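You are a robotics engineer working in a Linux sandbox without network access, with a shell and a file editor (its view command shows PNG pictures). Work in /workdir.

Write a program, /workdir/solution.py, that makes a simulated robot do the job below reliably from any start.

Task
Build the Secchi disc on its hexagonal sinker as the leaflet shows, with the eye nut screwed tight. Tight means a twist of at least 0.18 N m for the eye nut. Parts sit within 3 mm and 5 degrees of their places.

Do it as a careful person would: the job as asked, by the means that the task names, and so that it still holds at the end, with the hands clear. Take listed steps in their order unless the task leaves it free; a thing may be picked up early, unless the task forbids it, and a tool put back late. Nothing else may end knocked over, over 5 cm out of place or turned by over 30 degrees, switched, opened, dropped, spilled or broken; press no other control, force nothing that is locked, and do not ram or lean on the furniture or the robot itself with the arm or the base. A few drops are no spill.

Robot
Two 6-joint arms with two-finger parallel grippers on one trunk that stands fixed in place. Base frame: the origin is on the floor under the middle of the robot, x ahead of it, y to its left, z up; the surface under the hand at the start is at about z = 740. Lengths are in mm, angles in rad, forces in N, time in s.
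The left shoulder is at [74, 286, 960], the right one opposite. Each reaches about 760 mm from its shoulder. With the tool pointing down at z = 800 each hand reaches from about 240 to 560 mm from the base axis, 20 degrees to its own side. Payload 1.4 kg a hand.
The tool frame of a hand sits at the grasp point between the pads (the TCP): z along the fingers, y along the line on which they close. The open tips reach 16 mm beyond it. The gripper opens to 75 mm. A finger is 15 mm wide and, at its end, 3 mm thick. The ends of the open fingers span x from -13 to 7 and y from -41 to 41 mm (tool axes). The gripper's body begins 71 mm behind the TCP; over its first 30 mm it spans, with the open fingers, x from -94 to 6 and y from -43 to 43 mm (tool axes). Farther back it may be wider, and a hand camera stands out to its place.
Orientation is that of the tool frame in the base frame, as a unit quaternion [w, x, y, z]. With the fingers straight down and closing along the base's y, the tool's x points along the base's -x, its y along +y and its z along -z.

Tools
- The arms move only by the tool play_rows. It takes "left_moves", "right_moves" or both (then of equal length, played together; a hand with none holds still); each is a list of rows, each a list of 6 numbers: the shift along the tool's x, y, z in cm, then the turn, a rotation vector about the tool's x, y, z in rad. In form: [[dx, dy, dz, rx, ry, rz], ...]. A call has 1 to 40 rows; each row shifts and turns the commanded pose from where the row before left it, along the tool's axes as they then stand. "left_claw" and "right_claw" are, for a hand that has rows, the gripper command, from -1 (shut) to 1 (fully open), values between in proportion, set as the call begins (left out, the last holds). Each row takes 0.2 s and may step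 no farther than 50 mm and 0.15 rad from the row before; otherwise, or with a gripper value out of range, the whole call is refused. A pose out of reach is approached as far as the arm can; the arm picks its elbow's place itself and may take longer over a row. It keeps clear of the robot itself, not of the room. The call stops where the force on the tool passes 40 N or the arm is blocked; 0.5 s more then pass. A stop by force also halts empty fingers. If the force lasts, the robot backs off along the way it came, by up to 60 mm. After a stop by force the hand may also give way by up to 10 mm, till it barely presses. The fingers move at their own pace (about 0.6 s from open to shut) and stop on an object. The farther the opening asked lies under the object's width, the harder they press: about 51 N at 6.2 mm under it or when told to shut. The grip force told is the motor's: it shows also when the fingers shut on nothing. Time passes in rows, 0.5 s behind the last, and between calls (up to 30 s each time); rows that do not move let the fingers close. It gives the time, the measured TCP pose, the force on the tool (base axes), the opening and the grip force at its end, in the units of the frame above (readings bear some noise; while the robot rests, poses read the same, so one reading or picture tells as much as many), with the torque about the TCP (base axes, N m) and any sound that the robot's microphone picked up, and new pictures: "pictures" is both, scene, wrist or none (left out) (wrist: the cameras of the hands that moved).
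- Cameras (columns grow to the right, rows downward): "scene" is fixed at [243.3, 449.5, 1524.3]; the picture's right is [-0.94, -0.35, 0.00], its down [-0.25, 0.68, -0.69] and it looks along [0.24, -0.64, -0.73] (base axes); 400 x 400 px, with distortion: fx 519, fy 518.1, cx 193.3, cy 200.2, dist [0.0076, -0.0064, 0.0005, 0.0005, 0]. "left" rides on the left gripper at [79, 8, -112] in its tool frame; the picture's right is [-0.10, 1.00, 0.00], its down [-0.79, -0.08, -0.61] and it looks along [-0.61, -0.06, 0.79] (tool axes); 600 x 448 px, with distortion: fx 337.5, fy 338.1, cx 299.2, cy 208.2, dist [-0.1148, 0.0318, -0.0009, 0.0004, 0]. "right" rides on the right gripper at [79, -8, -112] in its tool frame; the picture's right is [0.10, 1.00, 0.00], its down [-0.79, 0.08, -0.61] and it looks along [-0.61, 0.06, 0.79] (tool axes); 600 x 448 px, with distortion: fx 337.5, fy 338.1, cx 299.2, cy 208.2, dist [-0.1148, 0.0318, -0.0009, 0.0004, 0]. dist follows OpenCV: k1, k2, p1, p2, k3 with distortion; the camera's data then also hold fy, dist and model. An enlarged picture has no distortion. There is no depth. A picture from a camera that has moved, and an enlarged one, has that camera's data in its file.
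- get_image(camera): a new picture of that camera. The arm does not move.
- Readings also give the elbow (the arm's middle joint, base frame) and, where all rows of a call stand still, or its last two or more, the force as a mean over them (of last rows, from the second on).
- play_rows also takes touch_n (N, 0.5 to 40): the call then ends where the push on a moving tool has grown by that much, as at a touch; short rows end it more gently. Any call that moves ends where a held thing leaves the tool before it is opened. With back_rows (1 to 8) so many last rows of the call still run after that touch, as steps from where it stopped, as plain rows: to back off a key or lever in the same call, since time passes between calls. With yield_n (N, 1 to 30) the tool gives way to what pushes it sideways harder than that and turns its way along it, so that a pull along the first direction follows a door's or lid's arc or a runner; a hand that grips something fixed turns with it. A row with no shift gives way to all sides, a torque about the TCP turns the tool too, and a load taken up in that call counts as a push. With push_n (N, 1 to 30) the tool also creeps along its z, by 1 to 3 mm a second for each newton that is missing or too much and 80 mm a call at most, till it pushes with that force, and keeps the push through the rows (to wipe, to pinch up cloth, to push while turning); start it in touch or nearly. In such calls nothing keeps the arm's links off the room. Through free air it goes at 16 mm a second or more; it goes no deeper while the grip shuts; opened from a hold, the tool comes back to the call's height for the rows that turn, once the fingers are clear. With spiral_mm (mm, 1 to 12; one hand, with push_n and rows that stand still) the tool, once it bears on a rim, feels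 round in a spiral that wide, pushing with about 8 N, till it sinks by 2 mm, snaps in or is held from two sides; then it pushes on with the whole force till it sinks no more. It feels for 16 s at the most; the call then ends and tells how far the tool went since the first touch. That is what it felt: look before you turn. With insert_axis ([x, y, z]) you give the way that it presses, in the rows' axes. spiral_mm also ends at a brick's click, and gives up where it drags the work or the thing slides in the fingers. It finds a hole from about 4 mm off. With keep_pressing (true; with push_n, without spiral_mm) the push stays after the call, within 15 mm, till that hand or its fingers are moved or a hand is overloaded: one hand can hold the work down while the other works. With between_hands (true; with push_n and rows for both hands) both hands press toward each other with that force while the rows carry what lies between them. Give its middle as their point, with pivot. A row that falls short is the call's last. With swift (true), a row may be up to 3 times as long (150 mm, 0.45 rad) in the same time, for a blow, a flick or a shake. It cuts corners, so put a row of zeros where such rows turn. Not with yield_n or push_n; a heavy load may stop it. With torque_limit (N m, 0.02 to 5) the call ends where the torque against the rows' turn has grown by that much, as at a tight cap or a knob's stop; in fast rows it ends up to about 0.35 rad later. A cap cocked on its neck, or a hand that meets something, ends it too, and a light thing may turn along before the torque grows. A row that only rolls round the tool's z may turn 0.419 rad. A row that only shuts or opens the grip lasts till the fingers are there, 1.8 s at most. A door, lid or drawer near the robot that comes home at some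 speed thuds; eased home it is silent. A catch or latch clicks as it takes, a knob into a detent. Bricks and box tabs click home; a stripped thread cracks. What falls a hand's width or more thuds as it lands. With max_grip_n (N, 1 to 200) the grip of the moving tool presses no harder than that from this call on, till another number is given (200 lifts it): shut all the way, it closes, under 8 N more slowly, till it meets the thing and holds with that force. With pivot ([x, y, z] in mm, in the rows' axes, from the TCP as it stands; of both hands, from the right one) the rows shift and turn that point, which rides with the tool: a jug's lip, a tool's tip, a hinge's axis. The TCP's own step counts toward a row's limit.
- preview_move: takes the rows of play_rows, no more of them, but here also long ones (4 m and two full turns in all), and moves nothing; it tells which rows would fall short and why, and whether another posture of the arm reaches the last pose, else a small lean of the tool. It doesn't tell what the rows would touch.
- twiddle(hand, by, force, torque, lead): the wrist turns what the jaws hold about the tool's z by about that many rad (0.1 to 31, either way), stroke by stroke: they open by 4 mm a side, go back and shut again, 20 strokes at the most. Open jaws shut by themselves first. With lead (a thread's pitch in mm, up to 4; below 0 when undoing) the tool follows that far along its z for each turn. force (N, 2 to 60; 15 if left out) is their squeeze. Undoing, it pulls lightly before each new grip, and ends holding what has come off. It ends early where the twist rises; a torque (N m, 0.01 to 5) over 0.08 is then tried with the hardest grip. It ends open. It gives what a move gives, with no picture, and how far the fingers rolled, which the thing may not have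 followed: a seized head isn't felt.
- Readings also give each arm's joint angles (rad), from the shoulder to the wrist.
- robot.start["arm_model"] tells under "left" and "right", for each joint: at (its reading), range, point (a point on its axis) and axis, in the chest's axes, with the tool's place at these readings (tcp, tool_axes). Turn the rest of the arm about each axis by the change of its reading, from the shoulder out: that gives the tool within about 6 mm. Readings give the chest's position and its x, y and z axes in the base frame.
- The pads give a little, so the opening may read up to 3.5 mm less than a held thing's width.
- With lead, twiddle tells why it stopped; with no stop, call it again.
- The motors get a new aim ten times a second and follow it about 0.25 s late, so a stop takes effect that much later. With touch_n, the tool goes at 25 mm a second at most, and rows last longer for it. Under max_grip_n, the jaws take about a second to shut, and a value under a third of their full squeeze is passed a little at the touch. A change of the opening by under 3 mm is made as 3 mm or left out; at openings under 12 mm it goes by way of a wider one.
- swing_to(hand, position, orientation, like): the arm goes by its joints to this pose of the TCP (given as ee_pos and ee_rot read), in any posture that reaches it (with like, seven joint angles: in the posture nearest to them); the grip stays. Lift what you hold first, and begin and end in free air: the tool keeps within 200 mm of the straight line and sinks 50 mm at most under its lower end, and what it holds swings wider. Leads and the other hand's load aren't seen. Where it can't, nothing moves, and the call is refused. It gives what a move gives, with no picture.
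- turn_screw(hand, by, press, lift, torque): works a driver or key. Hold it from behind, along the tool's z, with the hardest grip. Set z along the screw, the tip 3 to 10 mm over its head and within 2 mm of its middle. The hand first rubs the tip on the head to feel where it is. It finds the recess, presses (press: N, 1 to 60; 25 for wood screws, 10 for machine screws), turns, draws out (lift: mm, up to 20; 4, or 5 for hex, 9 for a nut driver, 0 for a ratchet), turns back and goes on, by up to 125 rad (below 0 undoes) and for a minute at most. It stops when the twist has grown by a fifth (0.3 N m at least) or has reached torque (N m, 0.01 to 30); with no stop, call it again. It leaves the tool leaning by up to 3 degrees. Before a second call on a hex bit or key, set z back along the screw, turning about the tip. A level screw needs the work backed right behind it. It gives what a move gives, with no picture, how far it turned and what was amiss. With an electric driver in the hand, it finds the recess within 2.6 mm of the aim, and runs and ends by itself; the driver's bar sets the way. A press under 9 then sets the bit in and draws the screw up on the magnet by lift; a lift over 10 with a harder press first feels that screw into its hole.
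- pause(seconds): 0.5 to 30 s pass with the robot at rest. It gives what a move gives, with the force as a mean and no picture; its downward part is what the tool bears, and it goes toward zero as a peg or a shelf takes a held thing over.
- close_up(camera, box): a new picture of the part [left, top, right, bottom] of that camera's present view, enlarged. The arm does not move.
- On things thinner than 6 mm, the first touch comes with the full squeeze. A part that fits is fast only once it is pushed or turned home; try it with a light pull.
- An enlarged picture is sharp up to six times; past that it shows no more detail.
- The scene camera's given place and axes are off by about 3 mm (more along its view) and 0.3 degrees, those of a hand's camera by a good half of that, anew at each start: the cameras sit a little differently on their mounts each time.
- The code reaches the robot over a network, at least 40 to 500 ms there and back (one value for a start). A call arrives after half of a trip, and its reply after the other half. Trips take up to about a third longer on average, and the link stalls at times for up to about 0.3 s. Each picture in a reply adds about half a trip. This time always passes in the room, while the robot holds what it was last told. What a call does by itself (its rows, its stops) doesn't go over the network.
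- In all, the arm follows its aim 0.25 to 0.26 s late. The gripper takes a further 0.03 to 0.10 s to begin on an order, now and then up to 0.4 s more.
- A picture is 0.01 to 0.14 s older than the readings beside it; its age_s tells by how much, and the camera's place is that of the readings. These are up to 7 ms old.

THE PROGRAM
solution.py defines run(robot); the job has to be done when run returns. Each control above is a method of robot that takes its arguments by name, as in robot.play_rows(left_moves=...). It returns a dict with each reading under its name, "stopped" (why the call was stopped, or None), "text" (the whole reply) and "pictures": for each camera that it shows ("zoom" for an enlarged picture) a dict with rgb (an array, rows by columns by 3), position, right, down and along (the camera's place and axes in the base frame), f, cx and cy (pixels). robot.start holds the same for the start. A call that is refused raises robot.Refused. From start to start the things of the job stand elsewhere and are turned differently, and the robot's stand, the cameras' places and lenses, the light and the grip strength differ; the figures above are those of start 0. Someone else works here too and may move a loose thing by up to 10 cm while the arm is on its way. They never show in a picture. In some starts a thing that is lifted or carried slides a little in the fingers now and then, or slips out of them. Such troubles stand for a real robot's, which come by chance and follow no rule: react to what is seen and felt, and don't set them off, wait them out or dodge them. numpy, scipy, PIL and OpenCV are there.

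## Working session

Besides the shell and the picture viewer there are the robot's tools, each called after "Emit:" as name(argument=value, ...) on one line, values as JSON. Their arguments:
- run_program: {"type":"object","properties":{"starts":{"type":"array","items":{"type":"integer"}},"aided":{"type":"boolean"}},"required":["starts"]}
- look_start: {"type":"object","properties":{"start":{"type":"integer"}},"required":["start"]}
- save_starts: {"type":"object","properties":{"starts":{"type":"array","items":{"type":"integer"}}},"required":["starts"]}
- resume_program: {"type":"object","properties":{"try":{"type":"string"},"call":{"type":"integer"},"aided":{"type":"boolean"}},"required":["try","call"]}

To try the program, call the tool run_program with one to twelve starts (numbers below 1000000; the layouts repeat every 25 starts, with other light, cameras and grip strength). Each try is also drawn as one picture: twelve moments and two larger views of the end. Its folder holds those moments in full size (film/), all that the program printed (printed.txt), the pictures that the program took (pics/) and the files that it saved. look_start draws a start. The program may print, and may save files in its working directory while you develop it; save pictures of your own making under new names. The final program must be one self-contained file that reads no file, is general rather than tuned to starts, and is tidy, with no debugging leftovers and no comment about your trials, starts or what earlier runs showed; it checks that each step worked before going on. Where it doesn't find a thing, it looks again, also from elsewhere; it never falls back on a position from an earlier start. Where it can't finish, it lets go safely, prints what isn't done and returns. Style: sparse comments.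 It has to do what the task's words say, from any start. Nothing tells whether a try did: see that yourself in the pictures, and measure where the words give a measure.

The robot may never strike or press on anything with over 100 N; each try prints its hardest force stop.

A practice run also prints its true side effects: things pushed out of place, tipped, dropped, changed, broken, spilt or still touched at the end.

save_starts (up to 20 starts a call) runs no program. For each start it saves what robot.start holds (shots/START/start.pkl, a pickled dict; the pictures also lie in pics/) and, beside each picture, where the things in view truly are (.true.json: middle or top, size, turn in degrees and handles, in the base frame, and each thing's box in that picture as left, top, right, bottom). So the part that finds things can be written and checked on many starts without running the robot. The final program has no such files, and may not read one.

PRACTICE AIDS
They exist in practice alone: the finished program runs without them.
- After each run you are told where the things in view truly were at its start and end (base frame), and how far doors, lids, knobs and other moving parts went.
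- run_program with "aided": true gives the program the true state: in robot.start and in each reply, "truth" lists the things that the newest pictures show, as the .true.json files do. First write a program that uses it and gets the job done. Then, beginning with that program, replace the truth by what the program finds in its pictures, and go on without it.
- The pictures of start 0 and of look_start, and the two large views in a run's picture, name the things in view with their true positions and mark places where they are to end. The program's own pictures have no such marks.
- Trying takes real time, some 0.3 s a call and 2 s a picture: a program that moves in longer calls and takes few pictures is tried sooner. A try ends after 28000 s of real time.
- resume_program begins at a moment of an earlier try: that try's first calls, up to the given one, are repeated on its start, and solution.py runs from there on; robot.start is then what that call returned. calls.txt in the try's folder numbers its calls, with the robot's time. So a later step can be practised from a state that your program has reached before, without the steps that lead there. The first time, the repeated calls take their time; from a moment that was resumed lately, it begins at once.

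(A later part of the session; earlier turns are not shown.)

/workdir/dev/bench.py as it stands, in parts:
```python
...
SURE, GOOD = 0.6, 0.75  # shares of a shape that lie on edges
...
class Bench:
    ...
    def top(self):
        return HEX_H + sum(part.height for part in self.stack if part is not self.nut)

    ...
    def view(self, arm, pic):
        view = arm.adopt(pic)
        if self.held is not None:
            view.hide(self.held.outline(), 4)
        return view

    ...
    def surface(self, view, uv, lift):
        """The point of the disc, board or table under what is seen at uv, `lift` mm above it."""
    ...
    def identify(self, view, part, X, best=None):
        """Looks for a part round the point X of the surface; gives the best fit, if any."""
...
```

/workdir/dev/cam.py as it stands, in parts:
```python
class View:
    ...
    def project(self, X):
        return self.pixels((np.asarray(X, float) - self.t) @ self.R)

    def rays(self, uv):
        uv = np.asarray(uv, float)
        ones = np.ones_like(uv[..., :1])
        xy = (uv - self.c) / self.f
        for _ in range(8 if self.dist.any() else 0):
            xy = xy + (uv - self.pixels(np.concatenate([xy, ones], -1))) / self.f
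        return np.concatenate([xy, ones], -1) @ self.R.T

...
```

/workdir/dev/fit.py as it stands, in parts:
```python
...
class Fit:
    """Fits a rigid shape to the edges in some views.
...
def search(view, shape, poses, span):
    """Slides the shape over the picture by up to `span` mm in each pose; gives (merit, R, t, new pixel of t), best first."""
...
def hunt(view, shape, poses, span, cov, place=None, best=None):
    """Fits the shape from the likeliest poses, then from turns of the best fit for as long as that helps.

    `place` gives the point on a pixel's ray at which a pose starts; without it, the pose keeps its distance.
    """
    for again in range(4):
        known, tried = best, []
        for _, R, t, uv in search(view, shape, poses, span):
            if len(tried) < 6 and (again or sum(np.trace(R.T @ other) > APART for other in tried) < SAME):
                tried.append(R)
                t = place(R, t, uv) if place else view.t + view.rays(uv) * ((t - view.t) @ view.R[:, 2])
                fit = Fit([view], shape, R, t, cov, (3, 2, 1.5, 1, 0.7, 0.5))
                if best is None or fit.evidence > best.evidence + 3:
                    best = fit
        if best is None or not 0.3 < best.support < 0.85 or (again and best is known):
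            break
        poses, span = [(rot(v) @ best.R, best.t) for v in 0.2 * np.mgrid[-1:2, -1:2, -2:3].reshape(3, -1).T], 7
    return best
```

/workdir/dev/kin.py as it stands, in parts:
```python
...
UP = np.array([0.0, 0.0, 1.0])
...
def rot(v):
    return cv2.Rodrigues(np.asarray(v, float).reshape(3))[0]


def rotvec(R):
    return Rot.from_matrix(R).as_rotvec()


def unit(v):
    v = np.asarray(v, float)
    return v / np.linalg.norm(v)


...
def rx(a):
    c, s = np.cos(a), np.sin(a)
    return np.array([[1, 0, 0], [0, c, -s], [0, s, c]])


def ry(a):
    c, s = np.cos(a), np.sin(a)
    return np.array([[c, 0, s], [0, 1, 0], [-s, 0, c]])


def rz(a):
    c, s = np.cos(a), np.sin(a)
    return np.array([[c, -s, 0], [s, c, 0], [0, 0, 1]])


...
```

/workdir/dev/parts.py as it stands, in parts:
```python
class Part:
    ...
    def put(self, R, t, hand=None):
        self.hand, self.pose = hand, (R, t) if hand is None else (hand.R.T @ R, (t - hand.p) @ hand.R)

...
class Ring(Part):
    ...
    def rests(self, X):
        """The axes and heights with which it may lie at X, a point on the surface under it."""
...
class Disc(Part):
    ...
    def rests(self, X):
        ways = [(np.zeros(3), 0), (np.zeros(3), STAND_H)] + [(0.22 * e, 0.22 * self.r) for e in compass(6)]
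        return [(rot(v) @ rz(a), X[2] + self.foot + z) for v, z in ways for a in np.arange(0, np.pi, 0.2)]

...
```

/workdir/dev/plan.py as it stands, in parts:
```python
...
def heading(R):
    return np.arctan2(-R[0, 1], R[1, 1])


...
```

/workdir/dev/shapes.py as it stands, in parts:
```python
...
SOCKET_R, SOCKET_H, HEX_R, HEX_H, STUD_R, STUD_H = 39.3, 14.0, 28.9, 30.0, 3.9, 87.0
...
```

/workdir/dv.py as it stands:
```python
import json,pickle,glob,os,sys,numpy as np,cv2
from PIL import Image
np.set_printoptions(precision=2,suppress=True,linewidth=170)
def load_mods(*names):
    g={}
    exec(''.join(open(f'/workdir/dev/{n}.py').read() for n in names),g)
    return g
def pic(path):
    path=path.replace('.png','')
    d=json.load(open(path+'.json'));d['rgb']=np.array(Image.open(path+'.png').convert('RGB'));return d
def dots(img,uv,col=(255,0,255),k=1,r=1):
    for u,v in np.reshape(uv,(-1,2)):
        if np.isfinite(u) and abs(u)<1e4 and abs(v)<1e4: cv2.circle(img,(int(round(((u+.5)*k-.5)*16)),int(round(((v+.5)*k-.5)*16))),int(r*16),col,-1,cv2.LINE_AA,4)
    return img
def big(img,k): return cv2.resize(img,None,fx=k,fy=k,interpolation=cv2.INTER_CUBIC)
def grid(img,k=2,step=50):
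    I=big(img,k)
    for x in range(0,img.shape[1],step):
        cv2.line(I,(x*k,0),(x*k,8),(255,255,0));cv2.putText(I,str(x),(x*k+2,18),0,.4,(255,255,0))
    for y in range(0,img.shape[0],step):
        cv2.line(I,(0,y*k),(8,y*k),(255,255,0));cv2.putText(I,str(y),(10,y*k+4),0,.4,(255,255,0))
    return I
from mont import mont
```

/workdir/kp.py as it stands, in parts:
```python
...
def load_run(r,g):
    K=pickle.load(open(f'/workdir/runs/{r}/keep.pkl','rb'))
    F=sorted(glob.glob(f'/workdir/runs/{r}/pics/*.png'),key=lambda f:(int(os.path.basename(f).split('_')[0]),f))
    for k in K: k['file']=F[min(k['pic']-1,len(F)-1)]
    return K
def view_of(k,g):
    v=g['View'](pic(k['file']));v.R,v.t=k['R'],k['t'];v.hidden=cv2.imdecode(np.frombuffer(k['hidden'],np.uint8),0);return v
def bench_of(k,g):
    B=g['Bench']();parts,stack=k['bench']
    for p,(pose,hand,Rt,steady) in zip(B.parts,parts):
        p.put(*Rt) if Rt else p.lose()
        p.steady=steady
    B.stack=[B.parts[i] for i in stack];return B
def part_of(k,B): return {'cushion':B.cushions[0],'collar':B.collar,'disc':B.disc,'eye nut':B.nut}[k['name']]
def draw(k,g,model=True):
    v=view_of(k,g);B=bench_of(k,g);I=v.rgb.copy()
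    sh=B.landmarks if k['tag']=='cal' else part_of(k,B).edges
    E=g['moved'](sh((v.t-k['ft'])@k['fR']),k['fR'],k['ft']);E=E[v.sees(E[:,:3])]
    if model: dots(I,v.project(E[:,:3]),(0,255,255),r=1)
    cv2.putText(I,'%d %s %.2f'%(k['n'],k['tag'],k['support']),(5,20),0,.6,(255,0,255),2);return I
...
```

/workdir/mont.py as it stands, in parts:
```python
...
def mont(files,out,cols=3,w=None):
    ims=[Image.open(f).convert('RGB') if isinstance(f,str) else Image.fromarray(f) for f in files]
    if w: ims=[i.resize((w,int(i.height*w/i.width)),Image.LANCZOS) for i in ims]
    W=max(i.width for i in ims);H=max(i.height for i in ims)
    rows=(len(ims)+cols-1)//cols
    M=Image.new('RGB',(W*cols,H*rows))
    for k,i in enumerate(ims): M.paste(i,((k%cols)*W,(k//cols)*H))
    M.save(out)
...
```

```bash
cd /workdir; python3 - <<'E'
s=open('dev/fit.py').read()
old=s[s.index("    for again in range(4):\n        known, tried"):s.index("        if best is None or not 0.3")]
new='''    for again in range(4):
        known = best
        for _, R, t, uv in search(view, shape, poses, span)[:6]:
            t = place(R, t, uv) if place else view.t + view.rays(uv) * ((t - view.t) @ view.R[:, 2])
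            fit = Fit([view], shape, R, t, cov, (3, 2, 1.5, 1, 0.7, 0.5))
            if best is None or fit.evidence > best.evidence + 3:
                best = fit
'''
open('dev/fit.py','w').write(s.replace(old,new))
E
cat > ht.py <<'E'
# offline test of the in-hand refit:  ht.py RUN...
from kp import *
import time,types
g=load_mods('kin','cam','fit','shapes','parts','arm','bench','plan','job');globals().update(g)
g.update(log=lambda *a:0,truly=lambda *a:'',keep=lambda *a:0)
out=[];S={}
for r in sys.argv[1:]:
    for k in load_run(r,g):
        if k['tag']!='held' or k['true'] is None: continue
        v=view_of(k,g);B=bench_of(k,g);part=part_of(k,B)
        arm=types.SimpleNamespace(p=k['arm'][0],R=k['arm'][1],gap=k['arm'][2])
        part.put(k['pR'],k['pt'],arm)
        t0=time.time();f=B.refit_held(v,part);dt=time.time()-t0
        c,yaw,tilt=k['true'];e=f.t-f.R[:,2]*{'eye nut':6.5,'disc':3.}.get(part.name,0)-c;et=np.degrees(np.arccos(f.R[2,2]))-tilt
        S.setdefault(part.name,[]).append((f.support,*(e@rz(heading(arm.R))),et,dt))
        if f.support<.72 or np.linalg.norm(e)>4.5 or abs(et)>4:
            print(r,k['n'],part.name,'%.2f (was %.2f)'%(f.support,k['support']),e,'%.1f'%et,'%.1fs'%dt)
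            out.append(draw(dict(k,fR=f.R,ft=f.t,support=f.support),g))
for n,a in S.items(): a=np.array(a);print(n,len(a),'mean',a.mean(0),'sd',a.std(0),'min',a[:,0].min().round(2))
if out: mont(out[:9],'m.png',3)
E
python3 - <<'E'
s=open('/workdir/dev/bench.py').read()
s+='''
    def on_stud(self, view, part, best=None):
        """Looks for a part anywhere on the free length of the stud."""
        turns = [R for R, _ in part.rests(np.array([-50.0, 0, 0])) if R[2, 2] > 0.999]
        poses = [(R, (z + part.foot) * UP) for R in turns for z in np.arange(self.top(), STUD_H + 1, 4.0)]
        return hunt(view, part.edges, poses, 3, [0.06, 0.06, 0.12, 1.2, 1.2, 3], lambda R, t, uv: t, best)

    def refit(self, view, part):
        """Fits a lying part where it was known to be, or else nearby."""
        fit = Fit([view], part.edges, part.R, part.t, [0.06, 0.06, 0.1, 2.5, 2.5, 1.2], (4, 3, 2, 1.2, 0.7, 0.5))
        if fit.support > GOOD:
            return fit
        if np.linalg.norm(part.t[:2]) < 8:
            return self.on_stud(view, part, fit)
        return self.identify(view, part, self.surface(view, view.project(part.t), 6), fit)

    def refit_held(self, view, part):
        """Fits a held part, which may have slid between the pads or turned about the line on which they close."""
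        R, give = part.hand.R, 0.1 if part is self.nut else 0.02
        T = np.kron(np.eye(2), R)
        cov = T @ np.diag(np.square([give, 0.08, give, 1.5, 0.6, 1.5])) @ T.T
        fit = Fit([view], part.edges, part.R, part.t, cov, (3, 2, 1.2, 0.7, 0.5))
        if fit.support > GOOD:
            return fit
        twists = (-0.3, 0, 0.3) if part is self.nut else (0,)
        poses = [(rot(a * R[:, 1]) @ part.R @ ry(b), part.t) for a in np.arange(-0.75, 0.8, 0.125) for b in twists]

        def between_pads(_, t, uv):
            return view.t + view.rays(uv) * ((t - view.t) @ view.R[:, 2])
        return hunt(view, part.edges, poses, 10, 3 * cov, None, fit)
'''
s=s.replace('''
        def between_pads(_, t, uv):
            return view.t + view.rays(uv) * ((t - view.t) @ view.R[:, 2])
''','')
open('/workdir/dev/bench.py','w').write(s)
E
R="019_start126 019_start130 019_start131 019_start133 019_start137 019_start148"; python3 ht.py $R
```

```text
019_start126 584 eye nut 0.60 (was 0.57) [-1.89  6.32  4.68] -18.6 0.2s
cushion 86 mean [ 0.95 -0.35  0.38  0.57 -0.14  0.01] sd [0.05 1.62 0.81 0.72 0.63 0.02] min 0.76
eye nut 29 mean [ 0.86 -0.53  0.12  0.21 -0.83  0.04] sd [0.07 1.58 0.81 1.19 3.54 0.07] min 0.6
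disc 40 mean [0.88 0.26 0.53 0.99 0.15 0.01] sd [0.03 0.69 0.74 0.53 0.2  0.  ] min 0.82
collar 42 mean [ 0.98  0.25  0.54  0.16 -0.18  0.01] sd [0.03 0.96 0.58 0.54 0.6  0.  ] min 0.89
```

View /workdir/m.png

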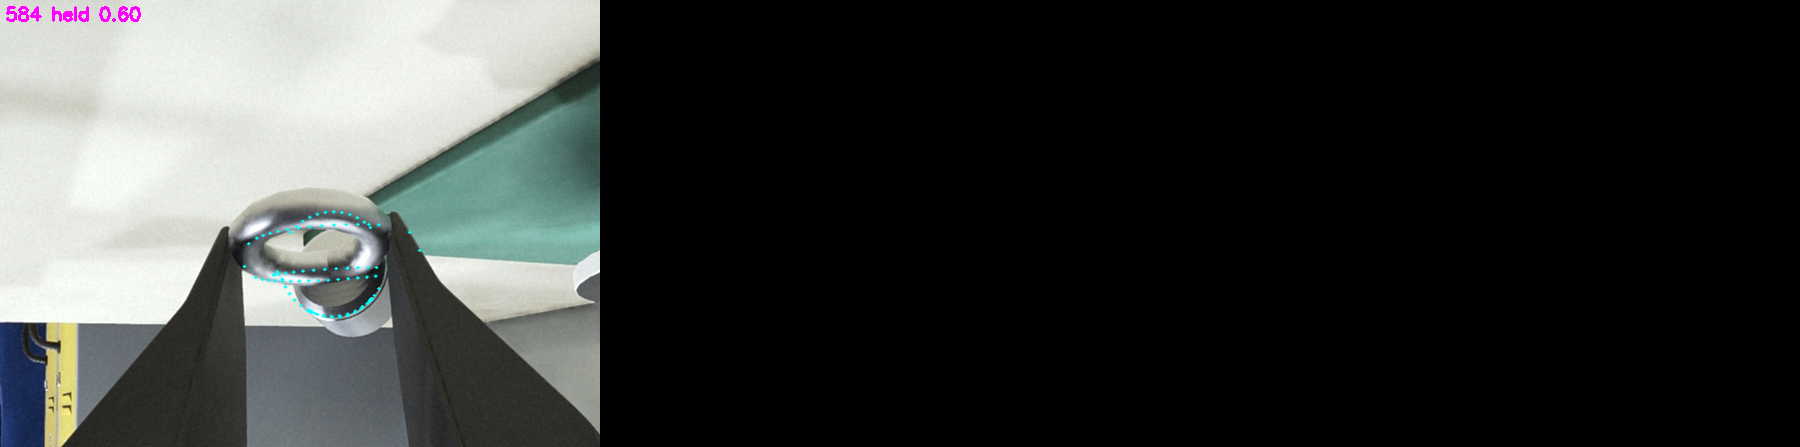

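```bash
cd /workdir; cat > t.py <<'E'
from kp import *
import types
g=load_mods('kin','cam','fit','shapes','parts','arm','bench','plan','job');globals().update(g)
out=[]
for k in load_run('019_start126',g):
    if k['tag']=='held' and k['n'] in(509,584):
        v=view_of(k,g);B=bench_of(k,g);part=B.nut;c,yaw,tilt=k['true']
        R=rz(np.radians(yaw))@rx(np.radians(tilt));t=c+6.5*R[:,2];p,Ra,gap=k['arm']
        f=Fit([v],part.edges,R,t,[.1,.1,.1,2,2,2],(2,1.2,.7,.5));print(f.support,f.evidence,f.t-t,(f.t-p)@Ra,'prior',(k['pt']-p)@Ra,rotvec(f.R@k['pR'].T)@Ra)
        out.append(draw(dict(k,fR=f.R,ft=f.t,support=f.support),g))
        part.put(k['pR'],k['pt'],types.SimpleNamespace(p=p,R=Ra,gap=gap));f=B.refit_held(v,part);print(f.support,f.evidence)
mont(out,'m.png',3)
E
python3 t.py
```

```text
0.7265050665714137 39.21080864321613 [-1.03  1.21  0.69] [ 4.18  1.97 10.34] prior [ 8.25 -4.37  7.26] [-0.05  0.03  0.06]
0.8732219693553622 64.88508416157744
0.4908594280550283 -1.637670591480979 [-0.13  1.51  0.43] [7.11 2.7  9.79] prior [ 9.99 -1.59  5.61] [-0.06  0.    0.02]
0.6012647835587038 14.032726424483542
```

View /workdir/m.png

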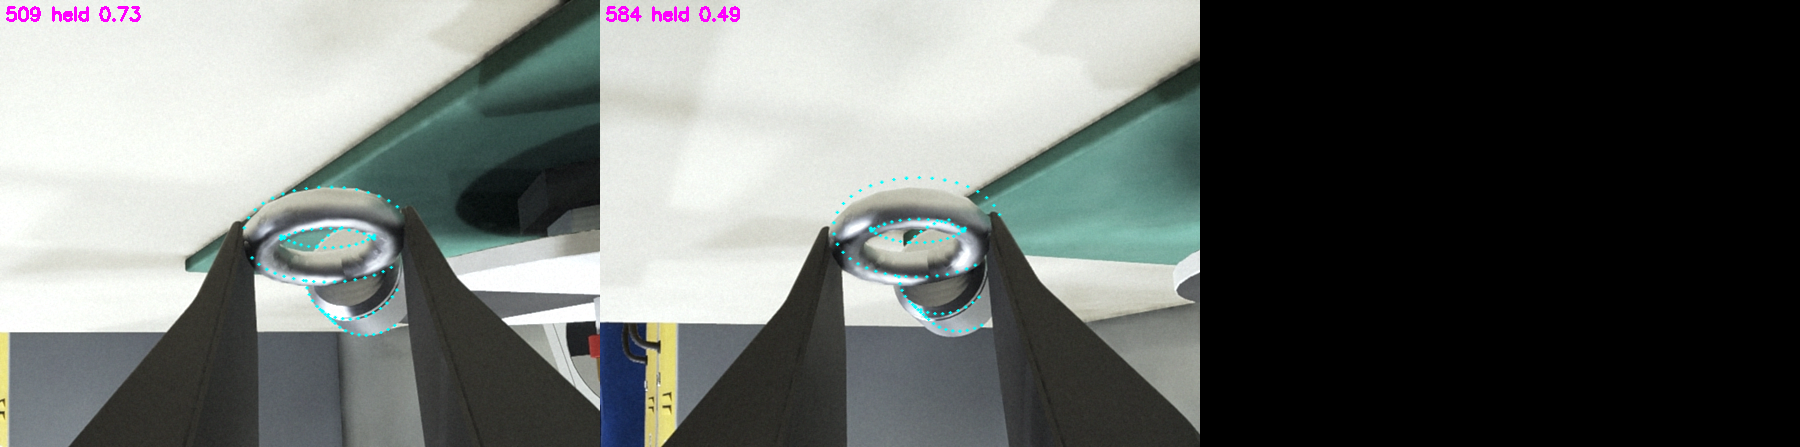

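```bash
cd /workdir; cat > t.py <<'E'
from kp import *
import types
g=load_mods('kin','cam','fit','shapes','parts','arm','bench','plan','job');globals().update(g)
out=[]
for k in load_run('019_start126',g):
    if k['tag']=='held' and k['n'] in(584,):
        v=view_of(k,g);B=bench_of(k,g);part=B.nut;p,R,gap=k['arm'];part.put(k['pR'],k['pt'])
        T=np.kron(np.eye(2),R);cov=3*T@np.diag(np.square([.1,.08,.1,1.5,.6,1.5]))@T.T
        ray=unit(part.t-v.t)
        for d in (0,7):
          poses=[(rot(a*R[:,1])@part.R,part.t+d*ray) for a in np.arange(-0.375,0.4,0.125)]
          for m,Rk,t,uv in search(v,part.edges,poses,10):
            t=v.t+v.rays(uv)*((t-v.t)@v.R[:,2])
            fs=[Fit([v],part.edges,Rk,t,cov,r) for r in((3,2,1.5,1,.7,.5),(1.5,1.2,1,.7,.5))]
            print(d,'%.1f'%m,'%.2f'%(rotvec(Rk@part.R.T)@R[:,1]),(t-p)@R,[(round(f.support,2),round(f.evidence),(f.t-p)@R) for f in fs])
E
python3 t.py | sed 's/array//g'
```

```text
0 39.3 0.38 [ 6.26 -0.8   2.78] [(0.45, -8, ([ 6.61, -0.94,  1.94])), (0.44, -9, ([ 6.47, -0.21,  2.15]))]
0 34.0 0.00 [8.86 0.62 4.9 ] [(0.76, 46, ([6.24, 1.32, 7.95])), (0.76, 46, ([6.29, 1.31, 7.85]))]
0 33.6 -0.13 [6.93 1.58 3.48] [(0.53, 5, ([7.51, 1.66, 2.51])), (0.44, -11, ([7.13, 1.61, 3.43]))]
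0 31.2 -0.25 [7.73 2.82 4.19] [(0.37, -25, ([7.65, 3.1 , 3.6 ])), (0.29, -39, ([7.79, 3.12, 3.41]))]
0 30.1 0.13 [10.9  -1.5   6.32] [(0.5, 0, ([11.01, -1.49,  5.2 ])), (0.47, -6, ([10.21, -1.64,  6.39]))]
0 29.2 0.25 [ 9.09 -1.68  4.9 ] [(0.53, 5, ([ 9.94, -1.72,  5.31])), (0.32, -25, ([ 8.54, -1.81,  5.9 ]))]
0 26.8 -0.38 [5.8  3.79 2.77] [(0.41, -18, ([5.35, 3.56, 4.15])), (0.41, -18, ([5.38, 3.59, 4.  ]))]
7 42.6 0.00 [ 4.22  1.27 10.17] [(0.83, 59, ([4.88, 1.05, 9.78])), (0.79, 52, ([4.77, 1.05, 9.94]))]
7 41.2 0.38 [ 2.63 -1.21  8.75] [(0.46, -7, ([ 2.22, -0.84,  9.71])), (0.46, -6, ([ 2.23, -0.83,  9.7 ]))]
7 35.6 -0.25 [3.31 1.18 9.46] [(0.43, -14, ([ 2.02,  2.07, 10.37])), (0.33, -31, ([4.2 , 1.7 , 7.16]))]
7 35.2 0.13 [ 6.26 -0.85 11.59] [(0.51, 2, ([ 5.09, -0.62, 12.61])), (0.49, -1, ([ 5.79, -0.48, 12.54]))]
7 34.8 -0.13 [3.31 1.18 9.46] [(0.51, 1, ([ 2.82,  0.64, 10.38])), (0.47, -5, ([ 2.65,  0.6 , 10.54]))]
7 31.0 0.25 [ 4.45 -1.03 10.17] [(0.58, 11, ([ 4.4 , -1.12, 10.36])), (0.56, 9, ([ 4.47, -1.11, 10.24]))]
7 27.6 -0.38 [ 4.22  1.27 10.17] [(0.31, -35, ([3.34, 1.93, 8.99])), (0.25, -48, ([ 3.76,  1.05, 10.83]))]
```

```bash
cd /workdir; python3 - <<'E'
s=open('/workdir/dev/bench.py').read()
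old=s[s.index("        twists = (-0.3"):s.index("        return hunt(view, part.edges, poses, 10")]
new='''        sight = unit(part.t - view.t)
        poses = [(rot(a * R[:, 1]) @ part.R, part.t + d * sight) for a in np.arange(-0.75, 0.8, 0.125) for d in (-6, 0, 6)]
'''
open('/workdir/dev/bench.py','w').write(s.replace(old,new))
E
R="019_start126 019_start130 019_start131 019_start133 019_start137 019_start148"; python3 ht.py $R; grep -n "spot eye" runs/019_start1*/printed.txt | sed -E 's/array//g; s/ +/ /g; s/runs.019_start//; s/.printed.txt:[0-9]+//' | awk -F'(' '{split($2,a,","); if (a[1]>0.5) print}' | cut -c1-140 | head -50
```

```text
cushion 86 mean [ 0.95 -0.37  0.38  0.58 -0.13  0.01] sd [0.05 1.59 0.81 0.72 0.63 0.02] min 0.78
eye nut 29 mean [ 0.87 -0.2   0.04  0.1  -0.18  0.04] sd [0.05 0.88 0.82 0.89 1.1  0.07] min 0.73
disc 40 mean [0.88 0.26 0.53 0.99 0.15 0.01] sd [0.03 0.69 0.74 0.53 0.2  0.  ] min 0.82
collar 42 mean [ 0.98  0.25  0.54  0.16 -0.18  0.01] sd [0.03 0.96 0.58 0.54 0.6  0.  ] min 0.89
126:[9] spot eye nut [ -8.71 -68.47 0. ] (0.69, ([-12.27, -54.71, 6.71]), ([-0.73, 0.62, -0.3 ]))
126:[522] spot eye nut [-223.76 19.08 -8. ] (0.81, ([-226.36, 9.84, -1.48]), ([-0.65, -0.72, -0.24]))
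130:[12] spot eye nut [ 88.48 -242.59 -8. ] (0.72, ([ 92.6 , -255.33, -0.67]), ([ 0.94, -0.27, -0.23]))
131:[9] spot eye nut [ 27.5 -232.46 -8. ] (0.61, ([ 16.89, -237.07, 22.63]), ([-0.03, 0.08, 1. ]))
131:[316] spot eye nut [-0.6 99.75 0. ] (0.97, ([10.2 , 81.26, 7.02]), ([ 0. , 0.97, -0.26]))
131:[343] spot eye nut [-6.58 97.82 0. ] (0.93, ([10.31, 80.94, 7.61]), ([ 0.18, 0.95, -0.24]))
131:[402] spot eye nut [21.03 98.24 0. ] (0.78, ([33.31, 95.46, 7.31]), ([ 0.95, 0.15, -0.27]))
131:[462] spot eye nut [10.74 72.24 -0. ] (0.65, ([ 9.57, 83.05, 8.3 ]), ([-0.51, 0.85, -0.14]))
133:[15] spot eye nut [ -64.11 -225.46 -8. ] (0.59, ([ -72.04, -215.69, 1. ]), ([-0.78, 0.61, -0.15]))
133:[22] spot eye nut [ -64.79 -220.29 -8. ] (0.53, ([ -71.19, -215.79, -0.78]), ([-0.75, -0.65, -0.13]))
133:[26] spot eye nut [ -56.53 -219.67 -8. ] (0.55, ([ -70.93, -217.01, -1.52]), ([-0.79, 0.6 , -0.11]))
133:[30] spot eye nut [ -61.82 -229.04 -8. ] (0.58, ([ -72.17, -215.84, 1.62]), ([-0.77, 0.62, -0.16]))
133:[49] spot eye nut [ -62.99 -221.27 -8. ] (0.62, ([ -71.28, -217.07, -1.12]), ([-0.8 , 0.59, -0.08]))
133:[289] spot eye nut [ -64.57 -222.12 -8. ] (0.57, ([ -71.22, -215.45, -0.2 ]), ([-0.76, -0.64, -0.1 ]))
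133:[292] spot eye nut [ -62.74 -222.29 -8. ] (0.55, ([ -70.89, -215.52, 0.3 ]), ([-0.76, -0.64, -0.07]))
133:[295] spot eye nut [ -61.42 -212.39 0. ] (0.61, ([ -73.72, -213.8 , 5.78]), ([-0.78, 0.6 , -0.16]))
133:[303] spot eye nut [ -62.49 -224.17 -8. ] (0.55, ([ -71.17, -215.49, -0.33]), ([-0.77, -0.63, -0.09]))
133:[306] spot eye nut [ -62.74 -222.3 -8. ] (0.55, ([ -72.5 , -216.85, 23.31]), ([-0.12, 0.03, 0.99]))
133:[309] spot eye nut [ -59.44 -214.37 0. ] (0.55, ([ -73.46, -214.03, 5.3 ]), ([-0.79, 0.6 , -0.15]))
133:[312] spot eye nut [ -59.83 -229.04 -8. ] (0.66, ([ -72.32, -215.42, 1.9 ]), ([-0.77, 0.62, -0.14]))
133:[327] spot eye nut [ -62.8 -222.3 -8. ] (0.53, ([ -69.52, -216.09, 20.93]), ([-0. , -0.01, 1. ]))
133:[331] spot eye nut [ -59.43 -214.37 0. ] (0.56, ([ -73.73, -213.67, 5.95]), ([-0.78, 0.6 , -0.15]))
133:[334] spot eye nut [ -62.55 -224.16 -8. ] (0.72, ([ -71.05, -215.25, -0.68]), ([-0.78, 0.62, -0.1 ]))
133:[338] spot eye nut [ -62.53 -224.16 -8. ] (0.57, ([ -70.96, -215.3 , -0.76]), ([-0.78, -0.62, -0.1 ]))
133:[341] spot eye nut [ -62.76 -222.3 -8. ] (0.57, ([ -72. , -216.61, 23.02]), ([-0.09, 0.04, 0.99]))
133:[344] spot eye nut [ -61.4 -212.38 0. ] (0.58, ([ -73.96, -213.82, 5.42]), ([-0.79, 0.6 , -0.15]))
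133:[347] spot eye nut [ -59.83 -229.03 -8. ] (0.61, ([ -71.91, -216.27, 0.18]), ([-0.79, 0.6 , -0.14]))
133:[355] spot eye nut [ -62.54 -224.17 -8. ] (0.57, ([ -72.74, -217.67, 25.67]), ([-0.03, 0. , 1. ]))
133:[358] spot eye nut [ -62.77 -222.3 -8. ] (0.52, ([ -72.57, -216.65, 23.64]), ([-0.11, 0.04, 0.99]))
133:[361] spot eye nut [ -59.42 -214.36 0. ] (0.58, ([ -73.46, -214.05, 4.91]), ([-0.79, 0.6 , -0.14]))
133:[364] spot eye nut [ -61.85 -227.02 -8. ] (0.61, ([ -72.26, -215.31, 1.49]), ([-0.77, 0.62, -0.14]))
133:[379] spot eye nut [ -62.8 -222.31 -8. ] (0.52, ([ -70.96, -215.57, -0.8 ]), ([-0.4 , 0.89, -0.21]))
133:[383] spot eye nut [ -61.36 -210.43 0. ] (0.61, ([ -73.7 , -213.84, 5.92]), ([-0.79, 0.6 , -0.15]))
133:[391] spot eye nut [ -64.55 -222.15 -8. ] (0.56, ([ -71.02, -215.47, -0.28]), ([-0.78, -0.62, -0.07]))
133:[394] spot eye nut [ -62.78 -220.26 -8. ] (0.53, ([ -72.22, -216.59, 23.58]), ([-0.11, 0.04, 0.99]))
133:[397] spot eye nut [ -59.43 -214.35 0. ] (0.58, ([ -73.47, -214.38, 4.96]), ([-0.79, 0.6 , -0.14]))
133:[400] spot eye nut [ -59.84 -229.03 -8. ] (0.62, ([ -72.28, -215.48, 1.61]), ([-0.77, 0.62, -0.15]))
133:[409] spot eye nut [ -64.56 -222.13 -8. ] (0.6, ([ -71.66, -215.57, 1.8 ]), ([-0.56, 0.82, -0.05]))
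133:[417] spot eye nut [ -62.53 -222.15 -8. ] (0.74, ([ -71.07, -215.08, -0.35]), ([-0.78, 0.62, -0.09]))
133:[430] spot eye nut [ -62.57 -222.15 -8. ] (0.63, ([ -71.64, -215.5 , 1.9 ]), ([-0.56, 0.83, -0.06]))
133:[444] spot eye nut [ -66.56 -222.16 -8. ] (0.6, ([ -71.61, -215.6 , 1.58]), ([-0.54, 0.84, -0.06]))
133:[447] spot eye nut [ -62.77 -220.26 -8. ] (0.57, ([ -71.06, -215.67, 1.13]), ([-0.51, 0.86, -0.09]))
133:[450] spot eye nut [ -59.44 -214.35 0. ] (0.53, ([ -73.81, -213.43, 6.16]), ([-0.78, 0.6 , -0.17]))
133:[453] spot eye nut [ -59.82 -229.04 -8. ] (0.67, ([ -72.31, -215.35, 1.56]), ([-0.77, 0.62, -0.14]))
133:[462] spot eye nut [ -62.53 -222.13 -8. ] (0.55, ([ -71.96, -217.72, 23.96]), ([-0.05, 0. , 1. ]))
133:[465] spot eye nut [ -62.76 -220.28 -8. ] (0.53, ([ -72.34, -216.47, 23.66]), ([-0.1 , 0.05, 0.99]))
133:[468] spot eye nut [ -59.43 -214.37 0. ] (0.58, ([ -73.82, -213.98, 5.2 ]), ([-0.79, 0.6 , -0.15]))
133:[471] spot eye nut [ -59.82 -229.04 -8. ] (0.65, ([ -72.2 , -215.29, 1.52]), ([-0.77, 0.62, -0.15]))
133:[486] spot eye nut [ -62.8 -222.31 -8. ] (0.55, ([ -72.11, -216.78, 23.26]), ([-0.09, 0.03, 1. ]))
133:[490] spot eye nut [ -61.39 -210.43 0. ] (0.58, ([ -73.49, -214.32, 4.95]), ([-0.81, 0.57, -0.14]))
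```

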